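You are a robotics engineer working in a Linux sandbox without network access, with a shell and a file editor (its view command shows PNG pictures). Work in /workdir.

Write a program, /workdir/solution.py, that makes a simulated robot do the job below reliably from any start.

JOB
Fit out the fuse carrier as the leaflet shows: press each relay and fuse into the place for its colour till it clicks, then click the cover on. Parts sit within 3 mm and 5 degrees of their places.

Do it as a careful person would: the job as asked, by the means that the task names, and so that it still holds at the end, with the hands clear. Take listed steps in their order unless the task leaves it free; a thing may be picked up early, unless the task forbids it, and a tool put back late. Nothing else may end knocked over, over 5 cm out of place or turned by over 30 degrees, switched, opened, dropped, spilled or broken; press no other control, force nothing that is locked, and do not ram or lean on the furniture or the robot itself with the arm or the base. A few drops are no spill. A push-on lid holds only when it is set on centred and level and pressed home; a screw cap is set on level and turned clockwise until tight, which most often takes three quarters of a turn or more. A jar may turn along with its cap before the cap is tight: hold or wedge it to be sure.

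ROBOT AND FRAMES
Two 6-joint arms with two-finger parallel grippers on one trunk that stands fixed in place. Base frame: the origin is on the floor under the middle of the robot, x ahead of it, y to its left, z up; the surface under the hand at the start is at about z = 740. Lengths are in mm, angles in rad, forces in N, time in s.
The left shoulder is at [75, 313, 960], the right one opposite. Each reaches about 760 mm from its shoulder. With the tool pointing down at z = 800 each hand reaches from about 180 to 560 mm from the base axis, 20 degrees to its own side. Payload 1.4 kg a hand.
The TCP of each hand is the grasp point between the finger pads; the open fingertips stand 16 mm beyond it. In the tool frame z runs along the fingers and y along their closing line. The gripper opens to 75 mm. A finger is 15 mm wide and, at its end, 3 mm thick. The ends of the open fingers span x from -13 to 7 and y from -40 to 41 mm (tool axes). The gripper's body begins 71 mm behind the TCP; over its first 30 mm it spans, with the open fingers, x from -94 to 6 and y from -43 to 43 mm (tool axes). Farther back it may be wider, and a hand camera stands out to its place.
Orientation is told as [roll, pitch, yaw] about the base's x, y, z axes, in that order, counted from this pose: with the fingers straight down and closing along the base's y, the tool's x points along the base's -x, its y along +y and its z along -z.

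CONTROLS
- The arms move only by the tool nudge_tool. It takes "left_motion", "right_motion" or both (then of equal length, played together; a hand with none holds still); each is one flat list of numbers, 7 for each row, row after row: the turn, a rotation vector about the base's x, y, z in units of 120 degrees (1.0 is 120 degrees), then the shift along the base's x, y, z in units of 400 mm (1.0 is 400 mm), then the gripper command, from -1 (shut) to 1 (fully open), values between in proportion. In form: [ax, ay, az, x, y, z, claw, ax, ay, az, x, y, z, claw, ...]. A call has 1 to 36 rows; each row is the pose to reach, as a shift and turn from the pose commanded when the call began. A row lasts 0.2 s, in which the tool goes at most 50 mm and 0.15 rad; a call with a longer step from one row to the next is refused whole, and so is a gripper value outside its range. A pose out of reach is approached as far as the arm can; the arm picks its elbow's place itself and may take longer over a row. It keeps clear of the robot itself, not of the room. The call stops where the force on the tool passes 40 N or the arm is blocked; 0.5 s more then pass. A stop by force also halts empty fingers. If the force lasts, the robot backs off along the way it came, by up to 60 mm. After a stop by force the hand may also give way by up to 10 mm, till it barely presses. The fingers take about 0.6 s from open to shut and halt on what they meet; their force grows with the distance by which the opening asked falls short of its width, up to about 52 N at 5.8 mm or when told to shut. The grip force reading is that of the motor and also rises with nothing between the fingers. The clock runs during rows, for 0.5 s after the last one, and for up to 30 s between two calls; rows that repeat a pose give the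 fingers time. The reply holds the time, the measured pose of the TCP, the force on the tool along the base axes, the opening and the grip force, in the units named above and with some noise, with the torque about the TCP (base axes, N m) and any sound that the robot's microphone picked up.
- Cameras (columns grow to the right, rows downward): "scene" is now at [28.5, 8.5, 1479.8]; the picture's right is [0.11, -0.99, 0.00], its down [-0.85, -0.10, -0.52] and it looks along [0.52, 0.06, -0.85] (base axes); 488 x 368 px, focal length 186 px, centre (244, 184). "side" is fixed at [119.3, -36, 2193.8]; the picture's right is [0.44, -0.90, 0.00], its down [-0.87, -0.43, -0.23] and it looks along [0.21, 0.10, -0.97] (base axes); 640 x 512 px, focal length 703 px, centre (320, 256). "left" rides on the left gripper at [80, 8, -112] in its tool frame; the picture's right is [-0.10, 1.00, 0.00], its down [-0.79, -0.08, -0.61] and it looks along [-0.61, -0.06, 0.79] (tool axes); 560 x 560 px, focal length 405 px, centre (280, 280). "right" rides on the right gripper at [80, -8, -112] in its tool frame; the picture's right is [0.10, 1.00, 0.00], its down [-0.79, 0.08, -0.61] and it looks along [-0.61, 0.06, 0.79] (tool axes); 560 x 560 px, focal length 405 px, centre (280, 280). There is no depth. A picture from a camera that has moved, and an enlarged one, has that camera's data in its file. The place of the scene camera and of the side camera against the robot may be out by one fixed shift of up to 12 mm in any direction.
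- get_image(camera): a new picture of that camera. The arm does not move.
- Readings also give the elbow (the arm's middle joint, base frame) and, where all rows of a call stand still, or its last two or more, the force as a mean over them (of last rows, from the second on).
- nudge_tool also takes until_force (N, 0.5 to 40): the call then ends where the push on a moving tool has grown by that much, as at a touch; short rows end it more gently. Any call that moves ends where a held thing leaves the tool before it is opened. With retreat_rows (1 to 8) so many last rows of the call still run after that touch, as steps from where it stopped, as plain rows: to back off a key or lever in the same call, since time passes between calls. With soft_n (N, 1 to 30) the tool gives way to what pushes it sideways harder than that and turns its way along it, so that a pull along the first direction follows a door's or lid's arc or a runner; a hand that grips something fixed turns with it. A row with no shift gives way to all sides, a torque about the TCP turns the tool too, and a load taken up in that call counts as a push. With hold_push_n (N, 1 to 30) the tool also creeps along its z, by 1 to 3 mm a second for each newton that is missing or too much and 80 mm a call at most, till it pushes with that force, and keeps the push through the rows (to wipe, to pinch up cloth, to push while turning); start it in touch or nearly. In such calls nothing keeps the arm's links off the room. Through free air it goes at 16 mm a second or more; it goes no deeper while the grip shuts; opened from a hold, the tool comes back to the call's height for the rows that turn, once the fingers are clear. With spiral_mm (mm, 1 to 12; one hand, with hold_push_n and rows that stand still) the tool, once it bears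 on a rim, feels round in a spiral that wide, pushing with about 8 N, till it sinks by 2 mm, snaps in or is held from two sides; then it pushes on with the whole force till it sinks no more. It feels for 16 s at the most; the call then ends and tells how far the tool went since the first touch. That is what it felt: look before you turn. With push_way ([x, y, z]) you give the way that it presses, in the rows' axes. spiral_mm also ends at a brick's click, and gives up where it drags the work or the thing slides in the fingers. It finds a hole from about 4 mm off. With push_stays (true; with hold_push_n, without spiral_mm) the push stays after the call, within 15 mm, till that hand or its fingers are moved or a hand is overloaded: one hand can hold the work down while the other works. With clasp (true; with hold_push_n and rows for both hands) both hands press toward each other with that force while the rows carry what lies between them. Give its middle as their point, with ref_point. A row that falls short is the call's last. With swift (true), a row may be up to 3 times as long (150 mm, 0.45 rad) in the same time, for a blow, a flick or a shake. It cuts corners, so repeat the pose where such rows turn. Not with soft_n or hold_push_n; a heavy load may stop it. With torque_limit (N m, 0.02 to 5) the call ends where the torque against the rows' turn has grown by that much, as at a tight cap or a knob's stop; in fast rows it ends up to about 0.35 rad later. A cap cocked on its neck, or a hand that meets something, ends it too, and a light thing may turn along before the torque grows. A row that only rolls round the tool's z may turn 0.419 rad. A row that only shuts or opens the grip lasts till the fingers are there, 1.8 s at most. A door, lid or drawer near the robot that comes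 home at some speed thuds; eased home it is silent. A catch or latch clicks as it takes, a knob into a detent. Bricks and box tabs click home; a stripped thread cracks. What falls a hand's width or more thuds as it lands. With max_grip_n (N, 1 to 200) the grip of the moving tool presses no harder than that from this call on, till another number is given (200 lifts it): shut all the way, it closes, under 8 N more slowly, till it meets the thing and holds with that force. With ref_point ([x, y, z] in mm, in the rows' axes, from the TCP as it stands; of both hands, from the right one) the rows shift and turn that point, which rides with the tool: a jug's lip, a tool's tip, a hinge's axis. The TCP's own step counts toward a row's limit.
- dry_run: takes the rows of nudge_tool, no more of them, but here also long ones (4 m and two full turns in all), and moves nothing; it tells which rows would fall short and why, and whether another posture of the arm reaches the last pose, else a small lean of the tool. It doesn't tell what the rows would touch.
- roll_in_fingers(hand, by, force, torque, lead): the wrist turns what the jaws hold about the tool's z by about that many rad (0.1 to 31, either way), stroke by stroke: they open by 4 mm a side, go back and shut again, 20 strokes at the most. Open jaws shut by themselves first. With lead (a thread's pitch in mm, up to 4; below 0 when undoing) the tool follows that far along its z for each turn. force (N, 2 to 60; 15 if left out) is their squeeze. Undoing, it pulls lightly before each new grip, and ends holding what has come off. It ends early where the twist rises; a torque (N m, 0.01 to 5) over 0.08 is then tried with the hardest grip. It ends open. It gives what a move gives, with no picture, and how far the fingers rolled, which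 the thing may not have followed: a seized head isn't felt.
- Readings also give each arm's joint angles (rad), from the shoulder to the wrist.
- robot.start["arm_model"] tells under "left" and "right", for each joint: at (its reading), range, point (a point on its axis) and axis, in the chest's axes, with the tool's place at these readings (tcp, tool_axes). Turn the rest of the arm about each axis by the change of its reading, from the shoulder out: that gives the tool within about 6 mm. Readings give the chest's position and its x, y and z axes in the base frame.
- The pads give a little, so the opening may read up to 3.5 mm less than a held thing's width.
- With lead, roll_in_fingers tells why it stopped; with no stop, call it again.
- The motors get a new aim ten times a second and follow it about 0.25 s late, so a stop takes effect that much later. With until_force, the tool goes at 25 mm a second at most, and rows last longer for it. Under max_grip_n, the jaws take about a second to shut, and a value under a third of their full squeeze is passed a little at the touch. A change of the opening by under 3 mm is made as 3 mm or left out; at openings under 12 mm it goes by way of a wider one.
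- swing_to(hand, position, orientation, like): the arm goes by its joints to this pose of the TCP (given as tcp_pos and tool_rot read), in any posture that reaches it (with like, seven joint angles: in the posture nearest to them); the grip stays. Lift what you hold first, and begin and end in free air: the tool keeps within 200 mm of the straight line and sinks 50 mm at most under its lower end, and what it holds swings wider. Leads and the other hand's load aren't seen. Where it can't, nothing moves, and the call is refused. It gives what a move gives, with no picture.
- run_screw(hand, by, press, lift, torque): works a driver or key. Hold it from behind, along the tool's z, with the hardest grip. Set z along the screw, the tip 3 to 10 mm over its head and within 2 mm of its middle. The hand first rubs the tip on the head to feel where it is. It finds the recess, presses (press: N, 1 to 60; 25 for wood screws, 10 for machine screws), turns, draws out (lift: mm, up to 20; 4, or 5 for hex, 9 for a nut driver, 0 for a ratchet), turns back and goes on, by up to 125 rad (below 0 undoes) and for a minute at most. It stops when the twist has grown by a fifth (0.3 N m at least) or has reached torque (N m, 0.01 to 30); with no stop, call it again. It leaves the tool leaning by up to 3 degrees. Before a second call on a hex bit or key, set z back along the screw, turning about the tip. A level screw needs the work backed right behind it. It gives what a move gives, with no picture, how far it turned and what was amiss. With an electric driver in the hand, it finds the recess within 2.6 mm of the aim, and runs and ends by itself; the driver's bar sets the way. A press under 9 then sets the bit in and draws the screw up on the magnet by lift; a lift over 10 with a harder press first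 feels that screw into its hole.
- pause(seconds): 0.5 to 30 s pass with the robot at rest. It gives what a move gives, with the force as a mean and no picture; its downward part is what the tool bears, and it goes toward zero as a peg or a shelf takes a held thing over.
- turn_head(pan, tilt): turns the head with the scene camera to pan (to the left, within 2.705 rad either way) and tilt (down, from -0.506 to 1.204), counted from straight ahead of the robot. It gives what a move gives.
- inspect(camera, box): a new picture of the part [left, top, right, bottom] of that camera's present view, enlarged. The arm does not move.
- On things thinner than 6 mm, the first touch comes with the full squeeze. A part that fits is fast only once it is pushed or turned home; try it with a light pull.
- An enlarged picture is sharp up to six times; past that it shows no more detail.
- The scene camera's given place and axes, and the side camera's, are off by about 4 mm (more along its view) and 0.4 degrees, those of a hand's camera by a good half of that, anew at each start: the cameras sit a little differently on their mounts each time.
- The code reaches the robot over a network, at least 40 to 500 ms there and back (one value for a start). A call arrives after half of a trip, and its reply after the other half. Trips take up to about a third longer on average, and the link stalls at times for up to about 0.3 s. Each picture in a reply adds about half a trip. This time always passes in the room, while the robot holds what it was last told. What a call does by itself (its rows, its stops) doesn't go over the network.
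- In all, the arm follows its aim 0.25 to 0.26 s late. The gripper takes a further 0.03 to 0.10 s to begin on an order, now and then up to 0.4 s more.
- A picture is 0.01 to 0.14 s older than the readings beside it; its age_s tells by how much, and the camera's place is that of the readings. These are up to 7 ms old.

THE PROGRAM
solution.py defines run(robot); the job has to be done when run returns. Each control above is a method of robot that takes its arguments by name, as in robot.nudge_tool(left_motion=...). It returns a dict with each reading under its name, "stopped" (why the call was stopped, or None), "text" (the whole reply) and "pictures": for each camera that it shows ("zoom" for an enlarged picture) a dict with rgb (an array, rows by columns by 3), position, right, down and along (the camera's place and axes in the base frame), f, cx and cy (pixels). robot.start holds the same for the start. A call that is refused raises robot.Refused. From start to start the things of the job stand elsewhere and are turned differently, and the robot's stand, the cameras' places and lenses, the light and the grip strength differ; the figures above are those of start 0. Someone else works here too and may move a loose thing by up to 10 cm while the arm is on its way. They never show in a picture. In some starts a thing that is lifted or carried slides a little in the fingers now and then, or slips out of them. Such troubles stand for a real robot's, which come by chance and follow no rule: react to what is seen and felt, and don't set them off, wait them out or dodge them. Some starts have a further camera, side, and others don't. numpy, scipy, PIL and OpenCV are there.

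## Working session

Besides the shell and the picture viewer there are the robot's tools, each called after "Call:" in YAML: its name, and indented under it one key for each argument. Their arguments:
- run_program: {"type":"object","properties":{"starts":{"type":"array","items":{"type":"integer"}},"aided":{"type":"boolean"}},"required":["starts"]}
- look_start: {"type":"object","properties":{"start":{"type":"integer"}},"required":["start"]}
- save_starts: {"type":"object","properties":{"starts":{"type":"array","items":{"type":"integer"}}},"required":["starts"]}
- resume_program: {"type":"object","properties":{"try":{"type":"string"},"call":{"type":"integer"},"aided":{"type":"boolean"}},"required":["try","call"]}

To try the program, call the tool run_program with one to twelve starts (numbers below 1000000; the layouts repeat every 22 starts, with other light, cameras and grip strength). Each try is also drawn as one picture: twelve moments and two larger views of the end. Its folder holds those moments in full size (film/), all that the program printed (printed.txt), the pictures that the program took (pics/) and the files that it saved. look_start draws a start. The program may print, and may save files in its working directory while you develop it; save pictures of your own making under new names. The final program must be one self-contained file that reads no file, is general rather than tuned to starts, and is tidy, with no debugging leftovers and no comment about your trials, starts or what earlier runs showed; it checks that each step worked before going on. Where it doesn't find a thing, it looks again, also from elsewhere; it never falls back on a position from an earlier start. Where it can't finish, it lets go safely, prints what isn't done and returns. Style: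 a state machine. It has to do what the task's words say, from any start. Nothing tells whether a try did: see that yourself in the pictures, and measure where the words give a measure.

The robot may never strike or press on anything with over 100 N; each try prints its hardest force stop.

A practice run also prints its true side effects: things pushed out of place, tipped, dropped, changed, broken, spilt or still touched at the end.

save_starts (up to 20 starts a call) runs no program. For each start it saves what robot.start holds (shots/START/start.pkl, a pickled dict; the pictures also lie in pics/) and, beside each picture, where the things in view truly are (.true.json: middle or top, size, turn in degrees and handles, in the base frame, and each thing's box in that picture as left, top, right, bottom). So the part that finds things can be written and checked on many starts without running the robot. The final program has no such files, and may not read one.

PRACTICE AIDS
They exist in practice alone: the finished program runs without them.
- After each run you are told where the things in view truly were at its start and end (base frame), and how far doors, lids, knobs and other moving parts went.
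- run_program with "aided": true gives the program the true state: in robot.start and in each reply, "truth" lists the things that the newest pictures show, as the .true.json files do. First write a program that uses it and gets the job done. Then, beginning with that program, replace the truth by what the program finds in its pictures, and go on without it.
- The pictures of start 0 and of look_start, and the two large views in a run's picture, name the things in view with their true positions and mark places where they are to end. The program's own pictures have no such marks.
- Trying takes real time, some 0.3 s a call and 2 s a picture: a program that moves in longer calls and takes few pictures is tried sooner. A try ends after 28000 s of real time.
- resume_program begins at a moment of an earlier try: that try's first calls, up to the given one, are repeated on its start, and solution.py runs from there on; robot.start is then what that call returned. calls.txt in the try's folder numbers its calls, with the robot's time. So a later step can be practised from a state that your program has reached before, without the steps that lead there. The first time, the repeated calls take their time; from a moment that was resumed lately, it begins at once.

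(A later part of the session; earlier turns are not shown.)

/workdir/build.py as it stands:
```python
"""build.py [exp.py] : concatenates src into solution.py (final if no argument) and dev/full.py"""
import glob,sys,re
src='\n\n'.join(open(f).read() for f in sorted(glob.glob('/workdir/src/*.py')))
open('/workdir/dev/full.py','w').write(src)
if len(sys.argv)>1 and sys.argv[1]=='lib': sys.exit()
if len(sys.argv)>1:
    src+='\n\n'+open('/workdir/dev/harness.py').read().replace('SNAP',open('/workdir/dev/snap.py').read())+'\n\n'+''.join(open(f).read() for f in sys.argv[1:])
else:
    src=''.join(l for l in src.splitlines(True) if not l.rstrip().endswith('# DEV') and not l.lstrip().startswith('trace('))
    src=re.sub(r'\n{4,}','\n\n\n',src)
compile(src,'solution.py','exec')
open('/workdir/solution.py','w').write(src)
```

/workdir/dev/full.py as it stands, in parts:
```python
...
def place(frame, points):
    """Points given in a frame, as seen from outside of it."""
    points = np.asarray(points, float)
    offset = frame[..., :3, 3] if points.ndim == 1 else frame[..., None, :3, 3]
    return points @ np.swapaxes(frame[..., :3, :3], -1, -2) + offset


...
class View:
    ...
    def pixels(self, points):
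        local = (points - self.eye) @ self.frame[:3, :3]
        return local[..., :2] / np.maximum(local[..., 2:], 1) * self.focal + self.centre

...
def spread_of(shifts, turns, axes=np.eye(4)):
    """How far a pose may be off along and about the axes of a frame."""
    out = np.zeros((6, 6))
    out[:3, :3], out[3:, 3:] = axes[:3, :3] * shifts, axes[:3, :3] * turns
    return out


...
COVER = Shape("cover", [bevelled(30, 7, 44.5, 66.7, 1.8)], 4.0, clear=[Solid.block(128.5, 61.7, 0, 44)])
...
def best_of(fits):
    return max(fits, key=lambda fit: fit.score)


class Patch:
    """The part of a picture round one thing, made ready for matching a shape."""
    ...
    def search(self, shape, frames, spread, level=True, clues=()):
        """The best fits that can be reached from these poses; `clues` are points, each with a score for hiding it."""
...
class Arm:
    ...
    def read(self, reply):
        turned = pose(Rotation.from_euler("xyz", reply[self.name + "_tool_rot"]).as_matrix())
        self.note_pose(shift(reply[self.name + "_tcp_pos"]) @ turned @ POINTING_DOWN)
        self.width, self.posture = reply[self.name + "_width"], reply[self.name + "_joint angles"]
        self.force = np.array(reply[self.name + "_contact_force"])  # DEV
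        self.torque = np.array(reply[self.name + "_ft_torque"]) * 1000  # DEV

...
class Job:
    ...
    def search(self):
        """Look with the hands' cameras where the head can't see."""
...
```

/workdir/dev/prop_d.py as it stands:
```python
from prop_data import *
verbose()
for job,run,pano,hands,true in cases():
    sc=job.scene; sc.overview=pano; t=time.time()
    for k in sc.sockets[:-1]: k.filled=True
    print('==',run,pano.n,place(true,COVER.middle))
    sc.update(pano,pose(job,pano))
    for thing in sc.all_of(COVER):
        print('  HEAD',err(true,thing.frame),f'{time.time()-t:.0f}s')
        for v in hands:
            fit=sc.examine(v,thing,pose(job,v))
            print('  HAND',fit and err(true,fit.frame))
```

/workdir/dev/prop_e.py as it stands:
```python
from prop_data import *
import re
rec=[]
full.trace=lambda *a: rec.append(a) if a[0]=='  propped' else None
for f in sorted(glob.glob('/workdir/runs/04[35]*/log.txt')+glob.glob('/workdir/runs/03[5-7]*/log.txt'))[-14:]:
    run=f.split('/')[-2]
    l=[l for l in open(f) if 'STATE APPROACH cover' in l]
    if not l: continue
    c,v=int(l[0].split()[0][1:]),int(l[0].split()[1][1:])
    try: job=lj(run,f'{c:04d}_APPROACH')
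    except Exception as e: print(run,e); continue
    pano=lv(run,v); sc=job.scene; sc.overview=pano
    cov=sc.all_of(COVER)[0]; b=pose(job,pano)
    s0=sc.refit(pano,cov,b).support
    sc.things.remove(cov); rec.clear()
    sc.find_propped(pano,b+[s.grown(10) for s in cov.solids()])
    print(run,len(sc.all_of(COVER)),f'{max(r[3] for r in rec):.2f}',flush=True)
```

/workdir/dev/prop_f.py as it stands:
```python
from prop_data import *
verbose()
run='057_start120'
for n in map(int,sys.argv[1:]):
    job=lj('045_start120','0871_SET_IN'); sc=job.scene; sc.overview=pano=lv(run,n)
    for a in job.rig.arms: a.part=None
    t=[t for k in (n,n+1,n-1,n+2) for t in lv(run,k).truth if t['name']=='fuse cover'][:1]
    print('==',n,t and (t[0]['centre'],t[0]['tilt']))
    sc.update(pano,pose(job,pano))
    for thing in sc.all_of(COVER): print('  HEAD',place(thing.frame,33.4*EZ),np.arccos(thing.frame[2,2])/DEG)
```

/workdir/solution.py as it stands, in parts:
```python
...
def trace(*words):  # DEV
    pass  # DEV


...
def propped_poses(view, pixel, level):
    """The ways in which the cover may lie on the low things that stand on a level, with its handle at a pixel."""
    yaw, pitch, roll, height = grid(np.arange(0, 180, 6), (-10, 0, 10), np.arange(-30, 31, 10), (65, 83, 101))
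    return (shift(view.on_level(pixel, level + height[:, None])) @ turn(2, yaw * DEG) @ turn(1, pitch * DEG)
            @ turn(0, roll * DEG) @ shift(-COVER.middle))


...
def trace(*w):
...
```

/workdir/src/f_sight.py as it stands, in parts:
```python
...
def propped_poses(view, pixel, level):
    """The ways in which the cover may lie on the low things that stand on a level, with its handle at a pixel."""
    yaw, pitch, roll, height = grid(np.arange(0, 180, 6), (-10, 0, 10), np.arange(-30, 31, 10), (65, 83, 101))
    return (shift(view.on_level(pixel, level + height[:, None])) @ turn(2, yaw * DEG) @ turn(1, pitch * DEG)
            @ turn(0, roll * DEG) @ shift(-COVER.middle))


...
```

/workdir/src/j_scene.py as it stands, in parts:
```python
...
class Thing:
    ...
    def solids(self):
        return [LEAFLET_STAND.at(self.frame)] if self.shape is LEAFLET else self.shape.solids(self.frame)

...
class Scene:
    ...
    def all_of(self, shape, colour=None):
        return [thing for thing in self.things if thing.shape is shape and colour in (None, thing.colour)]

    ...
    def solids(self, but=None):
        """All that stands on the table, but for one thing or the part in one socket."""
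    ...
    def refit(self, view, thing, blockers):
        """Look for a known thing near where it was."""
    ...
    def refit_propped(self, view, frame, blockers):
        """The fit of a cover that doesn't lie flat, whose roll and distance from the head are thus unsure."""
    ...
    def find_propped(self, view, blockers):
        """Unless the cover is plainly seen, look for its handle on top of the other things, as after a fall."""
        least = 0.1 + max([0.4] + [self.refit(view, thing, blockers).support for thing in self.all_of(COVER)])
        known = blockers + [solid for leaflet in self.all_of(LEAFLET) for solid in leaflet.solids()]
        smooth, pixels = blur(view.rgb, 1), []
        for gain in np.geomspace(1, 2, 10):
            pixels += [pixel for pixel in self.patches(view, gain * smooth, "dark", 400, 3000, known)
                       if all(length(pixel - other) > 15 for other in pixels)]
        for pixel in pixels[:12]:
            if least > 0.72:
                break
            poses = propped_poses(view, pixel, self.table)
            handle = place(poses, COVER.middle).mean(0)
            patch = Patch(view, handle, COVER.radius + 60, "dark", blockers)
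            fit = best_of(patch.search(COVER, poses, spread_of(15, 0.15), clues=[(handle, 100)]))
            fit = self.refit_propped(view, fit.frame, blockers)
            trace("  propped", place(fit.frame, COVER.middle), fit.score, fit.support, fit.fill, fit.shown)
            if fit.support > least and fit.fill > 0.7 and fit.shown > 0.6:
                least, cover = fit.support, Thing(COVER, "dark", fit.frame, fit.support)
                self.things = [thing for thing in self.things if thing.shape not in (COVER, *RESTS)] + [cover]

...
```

View /tmp/a.png

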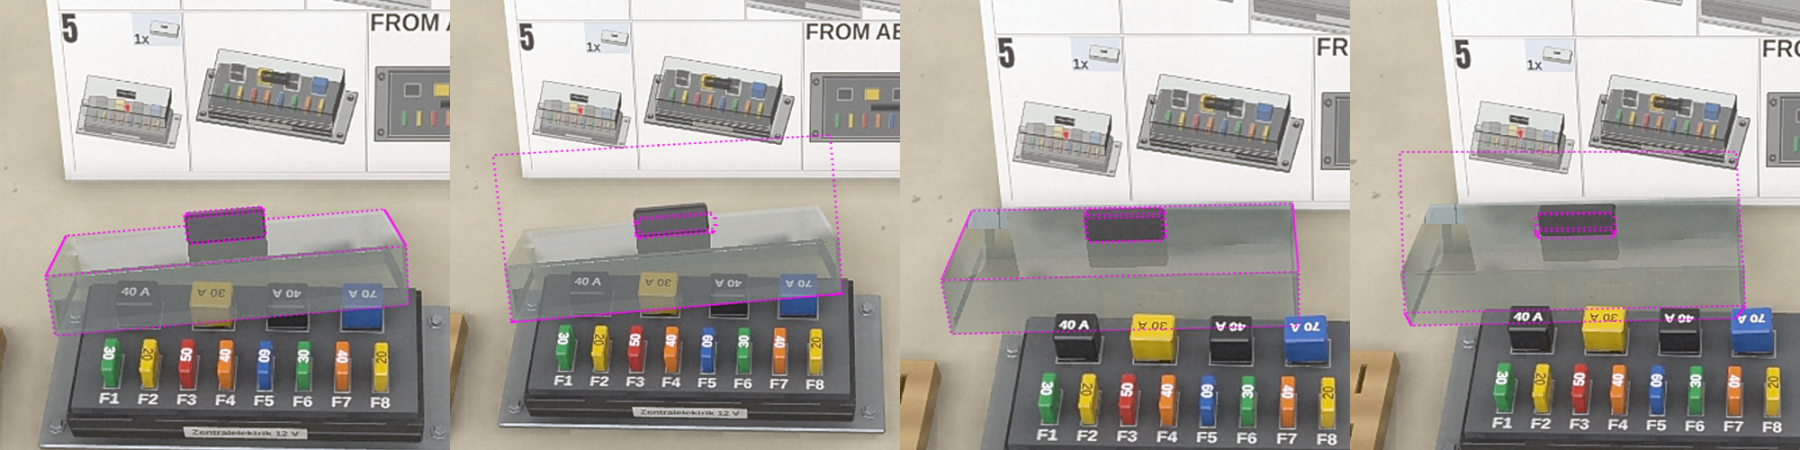

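```bash
cd /workdir; python - <<'E'
p='src/j_scene.py'; s=open(p).read()
s=s.replace('''        least = 0.1 + max([0.4] + [self.refit(view, thing, blockers).support for thing in self.all_of(COVER)])
''','''        cover = next(iter(self.all_of(COVER)), None)
        least = max(self.refit(view, cover, blockers).support + 0.1, 0.5) if cover else 0.5
''')
s=s.replace('''COVER.radius + 60, "dark", blockers)''','''COVER.radius + 60, "dark", self.solids(cover) + blockers)''')
open(p,'w').write(s)
p='src/f_sight.py'; s=open(p).read()
s=s.replace("np.arange(-30, 31, 10), (65, 83, 101)","np.arange(-33, 34, 11), (65, 83, 101)").replace("(-10, 0, 10), np.arange(-33","(-12, 0, 12), np.arange(-33")
open(p,'w').write(s)
E
python build.py lib; cd dev; F='s/([0-9]\.[0-9]{2})[0-9]+/\1/g'; (python prop_d.py | grep -E "HEAD|propped" | sed -E "$F" | awk '/propped/{printf " %s", $(NF-2); next} {print}' > /tmp/e.txt &); python prop_f.py 7 11 190 252 281 296 300 304 308 | grep -E "==|HEAD|propped" | sed -E "$F" | awk '/propped/{printf " %s", $(NF-2); next} {print}'; sleep 30; cat /tmp/e.txt
```

```text
== 7 ([586.0, 152.0, 822.0], 12)
 0.68 0.31 0.27 0.26 0.20 0.19 0.35 0.27 0.20  HEAD [586.59 149.75 820.35] 11.58
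== 11 ([639.0, 83.0, 802.0], 34)
 0.72  HEAD [639.84  80.71 801.75] 33.58
== 190 ([649.0, 136.0, 802.0], 34)
 0.72  HEAD [650.09 133.21 801.37] 33.21
== 252 ([683.0, 118.0, 793.0], 21)
 0.66 0.31 0.29 0.33 0.30 0.32 0.31 0.39 0.32 0.34 0.35 0.18  HEAD [683.35 115.4  792.83] 20.05
== 281 ([683.0, 129.0, 792.0], 19)
 0.14 0.71 0.28 0.32 0.36 0.37 0.43 0.33 0.38 0.43 0.34 0.39  HEAD [684.06 126.36 790.35] 18.65
== 296 ([520.0, -194.0, 793.0], 0)
 0.29 0.66 0.11 0.66 0.44 0.35 0.40 0.26 0.33 0.22 0.30 0.33  HEAD [ 519.96 -196.08  790.91] 0.45
== 300 ([594.0, -47.0, 810.0], 17)
 0.21 0.74  HEAD [592.85 -49.24 809.36] 16.55
== 304 ([546.0, 53.0, 809.0], 17)
 0.32 0.24 0.17 0.73  HEAD [545.73  50.75 808.7 ] 16.75
 0.90  HEAD [ 1.2  1.3 -1.5 -0.3  1.4 -0.1] 7s
 0.10 0.10 0.49 0.24 0.31 0.26 0.41 0.34 0.23 0.24 0.26 0.81  HEAD [ 0.9  1.5 -1.4 -0.5 -2.1  0.5] 19s
 0.16 0.11 0.83  HEAD [ 1.3  0.9 -0.9  0.6  1.3  0.7] 18s
 0.78  HEAD [ 0.4  0.3 -0.3  0.1  0.2  0.3] 8s
 0.13 0.72  HEAD [-0.4 -0.7 -2.1  1.3 -0.3 -0.2] 11s
 0.76  HEAD [-0.7  0.3  0.2  0.3  0.4 -1. ] 8s
 0.24 0.28 0.33 0.14 0.21 0.56 0.12  HEAD [-10.3   3.5  13.2   0.7   0.2  -0. ] 42sTraceback (most recent call last):
  File "/workdir/dev/prop_f.py", line 7, in <module>
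    t=[t for k in (n,n+1,n-1,n+2) for t in lv(run,k).truth if t['name']=='fuse cover'][:1]
                                           ~~^^^^^^^
  File "/workdir/dev/off.py", line 8, in lv
    d=pickle.load(open(f'/workdir/runs/{run}/views/{n:04d}.pkl','rb'))
                  ~~~~^^^^^^^^^^^^^^^^^^^^^^^^^^^^^^^^^^^^^^^^^^^^^^^
FileNotFoundError: [Errno 2] No such file or directory: '/workdir/runs/057_start120/views/0310.pkl'
```

```bash
cd /workdir; python - <<'E'
p='src/j_scene.py'; s=open(p).read()
s=s.replace('''        for pixel in pixels[:12]:
            if least > 0.72:''','''        for pixel, masked in itertools.product(pixels[:10], (self.solids(cover), [])):
            if least > 0.7:''')
s=s.replace('''"dark", self.solids(cover) + blockers)''','''"dark", masked + blockers)''')
open(p,'w').write(s)
E
python build.py lib; cd dev; F='s/([0-9]\.[0-9]{2})[0-9]+/\1/g'; (python prop_d.py | grep -E "HEAD|propped" | sed -E "$F" | awk '/propped/{printf " %s", $(NF-2); next} {print}' > /tmp/d.txt &); sed -i 's/\[-14:\]/[-5:]/' prop_e.py; timeout 560 python prop_e.py; cat /tmp/d.txt; sed -n '/def refit_propped/,/def rediscover/p' ../src/j_scene.py
```

```text
043_start248 0 0.43
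043_start287 0 0.37
045_start10 0 0.39
045_start120 0 0.38
045_start32 0 0.35
 0.90  HEAD [ 1.2  1.3 -1.5 -0.3  1.4 -0.1] 6s
 0.10 0.10 0.10 0.06 0.49 0.28 0.24 0.25 0.31 0.33 0.26 0.23 0.41 0.33 0.34 0.25 0.23 0.26 0.24 0.28 0.26 0.30 0.81  HEAD [ 0.9  1.5 -1.4 -0.5 -2.1  0.5] 30s
 0.16 0.20 0.11 0.08 0.83  HEAD [ 1.3  0.9 -0.9  0.6  1.3  0.7] 26s
 0.78  HEAD [ 0.4  0.3 -0.3  0.1  0.2  0.3] 8s
 0.13 0.13 0.72  HEAD [-0.4 -0.7 -2.1  1.3 -0.3 -0.2] 16s
 0.76  HEAD [-0.7  0.3  0.2  0.3  0.4 -1. ] 9s
 0.24 0.15 0.28 0.26 0.33 0.57 0.14 0.23 0.21 0.15 0.56 0.57 0.12 0.24  HEAD [-10.2   3.6  13.2   0.8   0.2  -0. ] 71s
    def refit_propped(self, view, frame, blockers):
        """The fit of a cover that doesn't lie flat, whose roll and distance from the head are thus unsure."""
        middle = place(frame, COVER.middle)
        nearer, roll = grid(np.arange(-24, 25, 4), np.arange(-12, 13, 6) * DEG)
        rivals = (shift(np.outer(nearer, unit(self.overview.eye - middle))) @ frame
                  @ shift(COVER.middle) @ turn(0, roll) @ shift(-COVER.middle))
        patch = Patch(view, middle, COVER.radius + 40, "dark", blockers)
        fits = patch.weigh(COVER, frame, rivals, spread_of(5, 0.06), 4, 10)
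        handles = [patch.judge(HANDLE, fit.frame, 0.8) for fit in fits]   # the handle tells it from the carrier
        return best_of(replace(fit, score=fit.score + handle.score, support=min(fit.support, handle.support))
                       for fit, handle in zip(fits, handles))

    def find_propped(self, view, blockers):
        """Unless the cover is plainly seen, look for its handle on top of the other things, as after a fall."""
        cover = next(iter(self.all_of(COVER)), None)
        least = max(self.refit(view, cover, blockers).support + 0.1, 0.5) if cover else 0.5
        known = blockers + [solid for leaflet in self.all_of(LEAFLET) for solid in leaflet.solids()]
        smooth, pixels = blur(view.rgb, 1), []
        for gain in np.geomspace(1, 2, 10):
            pixels += [pixel for pixel in self.patches(view, gain * smooth, "dark", 400, 3000, known)
                       if all(length(pixel - other) > 15 for other in pixels)]
        for pixel, masked in itertools.product(pixels[:10], (self.solids(cover), [])):
            if least > 0.7:
                break
            poses = propped_poses(view, pixel, self.table)
            handle = place(poses, COVER.middle).mean(0)
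            patch = Patch(view, handle, COVER.radius + 60, "dark", masked + blockers)
            fit = best_of(patch.search(COVER, poses, spread_of(15, 0.15), clues=[(handle, 100)]))
            fit = self.refit_propped(view, fit.frame, blockers)
            trace("  propped", place(fit.frame, COVER.middle), fit.score, fit.support, fit.fill, fit.shown)
            if fit.support > least and fit.fill > 0.7 and fit.shown > 0.6:
                least, cover = fit.support, Thing(COVER, "dark", fit.frame, fit.support)
                self.things = [thing for thing in self.things if thing.shape not in (COVER, *RESTS)] + [cover]

    def update(self, view, blockers):
        """Follow the known things in a wide view, drop those that have gone, and find the others."""
        for thing in list(self.things):
            if view.shows(view.pixels(thing.middle)):
                fit = self.refit(view, thing, blockers)
                if fit.shown > 0.35 and (fit.support < 0.3 or fit.fill < 0.35):
                    trace("gone", thing.shape.name, thing.colour, thing.middle, fit.support, fit.fill, fit.shown)
                    self.things.remove(thing)
                    self.dismissed.clear()
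                elif fit.shown > 0.7 and length(place(fit.frame, thing.shape.middle) - thing.middle) > 4:
                    thing.frame = self.settled(thing.shape, fit.frame, view)
        self.discover(view, blockers)
        if [socket.shape for socket in self.sockets if not socket.filled] == [COVER]:
            self.find_propped(view, blockers)

    def rediscover(self, view, colour, blockers):
```

```bash
cd /workdir; python - <<'E'
p='src/j_scene.py'; s=open(p).read()
s=s.replace('''            handle = place(poses, COVER.middle).mean(0)
            patch = Patch(view, handle, COVER.radius + 60, "dark", masked + blockers)
            fit = best_of(patch.search(COVER, poses, spread_of(15, 0.15), clues=[(handle, 100)]))
            fit = self.refit_propped(view, fit.frame, blockers)
''','''            patch = Patch(view, place(poses, COVER.middle).mean(0), COVER.radius + 60, "dark", masked + blockers)
            fit = self.refit_propped(view, best_of(patch.search(COVER, poses, spread_of(15, 0.15))).frame, blockers)
''')
open(p,'w').write(s)
E
python build.py lib; cd dev; F='s/([0-9]\.[0-9]{2})[0-9]+/\1/g'; (python prop_d.py | grep -E "HEAD|propped" | sed -E "$F" | awk '/propped/{printf " %s", $(NF-2); next} {print}' > /tmp/d.txt &); timeout 560 python prop_f.py 7 11 190 252 281 296 300 304 | grep -E "==|HEAD|propped" | sed -E "$F" | awk '/propped/{if ($(NF-2)>0.4) printf " %s", $(NF-2); next} {print}'; cat /tmp/d.txt
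```

```text
== 7 ([586.0, 152.0, 822.0], 12)
 0.68 0.67  HEAD [586.59 149.75 820.35] 11.58
== 11 ([639.0, 83.0, 802.0], 34)
 0.72  HEAD [639.7  80.7 801.9] 33.59
== 190 ([649.0, 136.0, 802.0], 34)
 0.72  HEAD [650.09 133.21 801.37] 33.21
== 252 ([683.0, 118.0, 793.0], 21)
 0.66 0.42  HEAD [683.35 115.4  792.83] 20.05
== 281 ([683.0, 129.0, 792.0], 19)
 0.71  HEAD [684.06 126.36 790.35] 18.65
== 296 ([520.0, -194.0, 793.0], 0)
 0.66 0.66 0.66 0.66 0.66 0.66 0.66 0.66 0.66 0.66  HEAD [ 519.94 -196.08  790.96] 0.45
== 300 ([594.0, -47.0, 810.0], 17)
 0.46 0.74  HEAD [592.85 -49.24 809.36] 16.55
== 304 ([546.0, 53.0, 809.0], 17)
 0.90  HEAD [ 1.1  1.3 -1.5 -0.3  1.4 -0.1] 6s
 0.61 0.61 0.27 0.27 0.78  HEAD [ 0.8  1.2 -0.8  0.5  2.2  0.1] 25s
 0.82  HEAD [ 0.6  1.5 -0.9 -0.5 -2.3  0.5] 6s
 0.83  HEAD [ 1.3  1.  -0.9  0.5  1.4  0.7] 9s
 0.78  HEAD [ 0.4  0.3 -0.3  0.1  0.2  0.3] 8s
 0.15 0.15 0.72  HEAD [-0.4 -0.7 -2.1  1.3 -0.3 -0.2] 14s
 0.76  HEAD [-0.7  0.3  0.2  0.3  0.4 -1. ] 8s
 0.28 0.39 0.17 0.24 0.57 0.57 0.11 0.25 0.54 0.29 0.56 0.56 0.25 0.38  HEAD [-10.2   3.6  13.2   0.8   0.2  -0. ] 66s
```

```bash
cd /workdir; python - <<'E'
p='src/j_scene.py'; s=open(p).read()
s=s.replace("for pixel, masked in itertools.product(pixels[:10], (self.solids(cover), [])):","for pixel in pixels[:12]:").replace('''            patch = Patch(view, place(poses, COVER.middle).mean(0), COVER.radius + 60, "dark", masked + blockers)
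''','''            handle = place(poses, COVER.middle).mean(0)
            patch = Patch(view, handle, COVER.radius + 60, "dark", self.solids(cover) + blockers)
''')
open(p,'w').write(s)
E
python build.py lib; cd dev; F='s/([0-9]\.[0-9]{2})[0-9]+/\1/g'; timeout 560 python prop_f.py 300 304 | grep -E "==|HEAD|propped" | sed -E "$F" | awk '/propped/{printf " %s", $(NF-2); next} {print}'; cd ..; cat > dev/cfg.py <<'E'
PATH, SEED = '/workdir/runs/045_start120/states/0871_SET_IN.pkl', 7
KINDS = ['seat', 'end', 'seat', 'rack', 'seat']
E
python build.py dev/covdrop2.py dev/cfg.py
```

```text
== 300 ([594.0, -47.0, 810.0], 17)
 0.46 0.74  HEAD [592.85 -49.24 809.36] 16.55
== 304 ([546.0, 53.0, 809.0], 17)
 0.32 0.19 0.39 0.32
```

Call:
resume_program:
  try: "045_start120"
  call: 871
  aided: true

```text
start 120: the program ran to its end; ended at 1377 s after 142 calls; force stops 0; side effects: none; picture: runs/058_start120/film.png
truly, at the start (base frame, mm): blade fuse middle [389.0, 332.0, 744.0], turned -157.0 degrees; blade fuse middle [382.0, 94.0, 744.0], turned -68.0 degrees; blade fuse middle [556.0, 465.0, 744.0], turned -96.0 degrees; blade fuse middle [305.0, 311.0, 744.0], turned -91.0 degrees; blade fuse middle [438.0, -9.0, 744.0], turned 107.0 degrees; blade fuse middle [453.0, 114.0, 744.0], turned 139.0 degrees; blade fuse middle [466.0, 204.0, 744.0], turned -170.0 degrees; blade fuse middle [570.0, 224.0, 750.0], turned 88.0 degrees; relay middle [484.0, 58.0, 754.0], turned -94.0 degrees; relay middle [358.0, -90.0, 752.0], turned -169.0 degrees; relay middle [366.0, -223.0, 752.0], turned 149.0 degrees; relay middle [475.0, -406.0, 752.0], turned 148.0 degrees; fuse cover middle [764.0, -322.0, 773.0], turned 20.0 degrees; fuse rack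 middle [551.0, 337.0, 750.0], turned -92.0 degrees; relay rack middle [501.0, -232.0, 750.0], turned -92.0 degrees
truly, at the end (base frame, mm): blade fuse middle [546.0, 165.0, 785.0], turned -92.0 degrees; blade fuse middle [545.0, 137.0, 785.0], turned -91.0 degrees; blade fuse middle [544.0, 109.0, 785.0], turned 88.0 degrees; blade fuse middle [543.0, 81.0, 785.0], turned 89.0 degrees; blade fuse middle [543.0, 53.0, 785.0], turned -91.0 degrees; blade fuse middle [542.0, 25.0, 785.0], turned 88.0 degrees; blade fuse middle [542.0, -3.0, 785.0], turned -91.0 degrees; blade fuse middle [541.0, -31.0, 785.0], turned 89.0 degrees; relay middle [598.0, 150.0, 789.0], turned -90.0 degrees; relay middle [597.0, 94.0, 789.0], turned 88.0 degrees; relay middle [595.0, 38.0, 789.0], turned 89.0 degrees; relay middle [594.0, -18.0, 789.0], turned 88.0 degrees; fuse cover middle [569.0, 66.0, 806.0], turned 88.0 degrees
Done: all relays and fuses and the cover are home.
Setbacks on the way: cover: dropped on purpose; cover: the part isn't in its place.
```

```bash
cd /workdir; dev/lg 058_start120 | grep -v -E "settle|shades|lifted|at grasp|borne|propped|sits|held \[|on purpose" | sed "s/'size.*67.0\],//; s/'name': 'fuse cover', //" | cut -d' ' -f1,4- | cut -c1-150 | awk '/STATE/{printf "%s ", $3; next} {print}' | head -60
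```

```text
SET_IN c877 DROPPED [559.5 77.88 820.11] [{'centre': [550.0, 84.0, 810.0],  'yaw': 89.0, 'tilt': 17, 'foot_top_z': [746.0, 874.0]}]
RECOVER CHECK CHOOSE APPROACH c894   reach left dark [543.27 84.86 831.12] 72.00 [-30.]
c897   seen 0.67 0.98 0.53 [ 1.71 -0.22 -1.01 0.13 -0.22 0.45] 4.53
GRASP DECIDE SET_IN c910 DROPPED [558.6 159.66 820.11] [{'centre': [522.0, 175.0, 813.0],  'yaw': 65.0, 'tilt': 31, 'foot_top_z': [740.0, 885.0]}]
RECOVER CHECK CHOOSE APPROACH c927   reach left dark [512.09 175.43 829.66] 72.00 [-30.]
c930   seen 0.79 0.97 0.52 [ 0.25 -0.6 0.9 -0.18 0.61 -0.21] -0.80
GRASP DECIDE SET_IN c940 DROPPED [546.13 58.9 820.11] [{'centre': [492.0, 46.0, 800.0],  'yaw': 102.0, 'tilt': 31, 'foot_top_z': [740.0, 860.0]}]
RECOVER CHECK CHOOSE APPROACH c957   reach left dark [480.67 42.02 818.75] 72.00 [-30.]
c960   seen 0.78 0.98 0.53 [1.52 0.62 0.02 0.44 0.5 0.5 ] -0.63
GRASP DECIDE SET_IN c964 NO POSE rack
c970 DROPPED [588.37 44.83 820.11] [{'centre': [594.0, 39.0, 812.0],  'yaw': 85.0, 'tilt': 20, 'foot_top_z': [748.0, 876.0]}]
RECOVER CHECK CHOOSE APPROACH c987   reach left dark [600.25 34.13 832.25] 72.00 [-54.]
c990   seen 0.73 0.94 0.51 [ 1.75 1.18 0.32 -0.4 -0.57 -0.21] 9.49
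GRASP DECIDE SET_IN c1002   head sees cover 0.74 0.35 [-3.57 0.53 -0.04 0.48 0.39 0.37] [-1.05 -5.19 13.71 -0.02 -0.02 -3.14]
c1006   landed 3.14 [-0.51 0.26 4.86] [ 0.7 -0.7 -1.5]
PRESS c1008   TEXT heard: snap
c1008   push 22.00 1 [-0.35 0.57 0.28 0.18 0.09 0.23] [-7.4 3.3 1.7]
CHECK CHOOSE FINISH 
```

```bash
cd /workdir; python - <<'E'
p='src/j_scene.py'; s=open(p).read()
s=s.replace("for pixel in pixels[:12]:","for pixel, masked in itertools.product(pixels[:10], (self.solids(cover), [])):").replace('''            handle = place(poses, COVER.middle).mean(0)
            patch = Patch(view, handle, COVER.radius + 60, "dark", self.solids(cover) + blockers)
''','''            patch = Patch(view, place(poses, COVER.middle).mean(0), COVER.radius + 60, "dark", masked + blockers)
''')
open(p,'w').write(s)
E
python build.py lib; cd dev; F='s/([0-9]\.[0-9]{2})[0-9]+/\1/g'; timeout 560 python prop_f.py 304 | grep -E "==|HEAD|propped" | sed -E "$F"
```

```text
== 304 ([546.0, 53.0, 809.0], 17)
  propped [496.55  36.67 866.34] 351.34 0.32 0.85 0.99
  propped [496.5   36.63 866.39] 350.99 0.32 0.85 1.0
  propped [500.88 107.19 862.01] 219.78 0.19 0.74 1.0
  propped [485.85 107.71 886.54] 235.11 0.17 0.79 1.0
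  propped [533.41  65.55 840.28] 374.42 0.39 0.95 1.0
  propped [519.65  65.4  846.84] 313.78 0.22 0.88 1.0
  propped [496.5   36.53 866.38] 353.10 0.32 0.84 1.0
  propped [496.49  36.56 866.41] 353.36 0.32 0.84 1.0
```

```bash
cd /workdir; python - <<'E'
p='src/j_scene.py'; s=open(p).read()
a=s.index("        for pixel, masked in"); b=s.index('            trace("  propped"')
s=s[:a]+'''        for pixel, pull in itertools.product(pixels[:10], (100, 0)):   # first with the handle drawn to the pixel
            if least > 0.7:
                break
            poses = propped_poses(view, pixel, self.table)
            handle = place(poses, COVER.middle).mean(0)
            patch = Patch(view, handle, COVER.radius + 60, "dark", self.solids(cover) + blockers)
            fit = best_of(patch.search(COVER, poses, spread_of(15, 0.15), clues=[(handle, pull)]))
            fit = self.refit_propped(view, fit.frame, blockers)
'''+s[b:]
open(p,'w').write(s)
E
python build.py lib; cd dev; F='s/([0-9]\.[0-9]{2})[0-9]+/\1/g'; (python prop_d.py | grep -E "HEAD" > /tmp/d.txt &);  timeout 560 python prop_f.py 304 11 300 | grep -E "==|HEAD" | sed -E "$F"; sleep 150; cat /tmp/d.txt; cd ..; python build.py; python dev/lint.py; cp solution.py /tmp/final_059.py; rm -rf /tmp/src_059; cp -r src /tmp/src_059
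```

```text
== 304 ([546.0, 53.0, 809.0], 17)
  HEAD [545.73  50.75 808.7 ] 16.75
== 11 ([639.0, 83.0, 802.0], 34)
  HEAD [639.84  80.71 801.75] 33.58
== 300 ([594.0, -47.0, 810.0], 17)
  HEAD [592.85 -49.24 809.36] 16.55
  HEAD [ 1.2  1.3 -1.5 -0.3  1.4 -0.1] 6s
  HEAD [ 0.8  1.2 -0.8  0.5  2.2  0.1] 27s
  HEAD [ 0.6  1.5 -0.9 -0.5 -2.3  0.5] 10s
  HEAD [ 1.3  1.  -0.9  0.5  1.4  0.7] 12s
  HEAD [ 0.4  0.3 -0.3  0.1  0.2  0.3] 7s
  HEAD [-0.4 -0.7 -2.1  1.3 -0.3 -0.2] 13s
  HEAD [-0.7  0.3  0.2  0.3  0.4 -1. ] 7s
  HEAD [  9.7  -2.2 -12.4  -0.5  -0.    0.2] 44s
unused: []
attrs never read: set()
2708 lines; [(120, 0), (125, 0), (130, 0), (135, 0), (140, 0)]
[]
```

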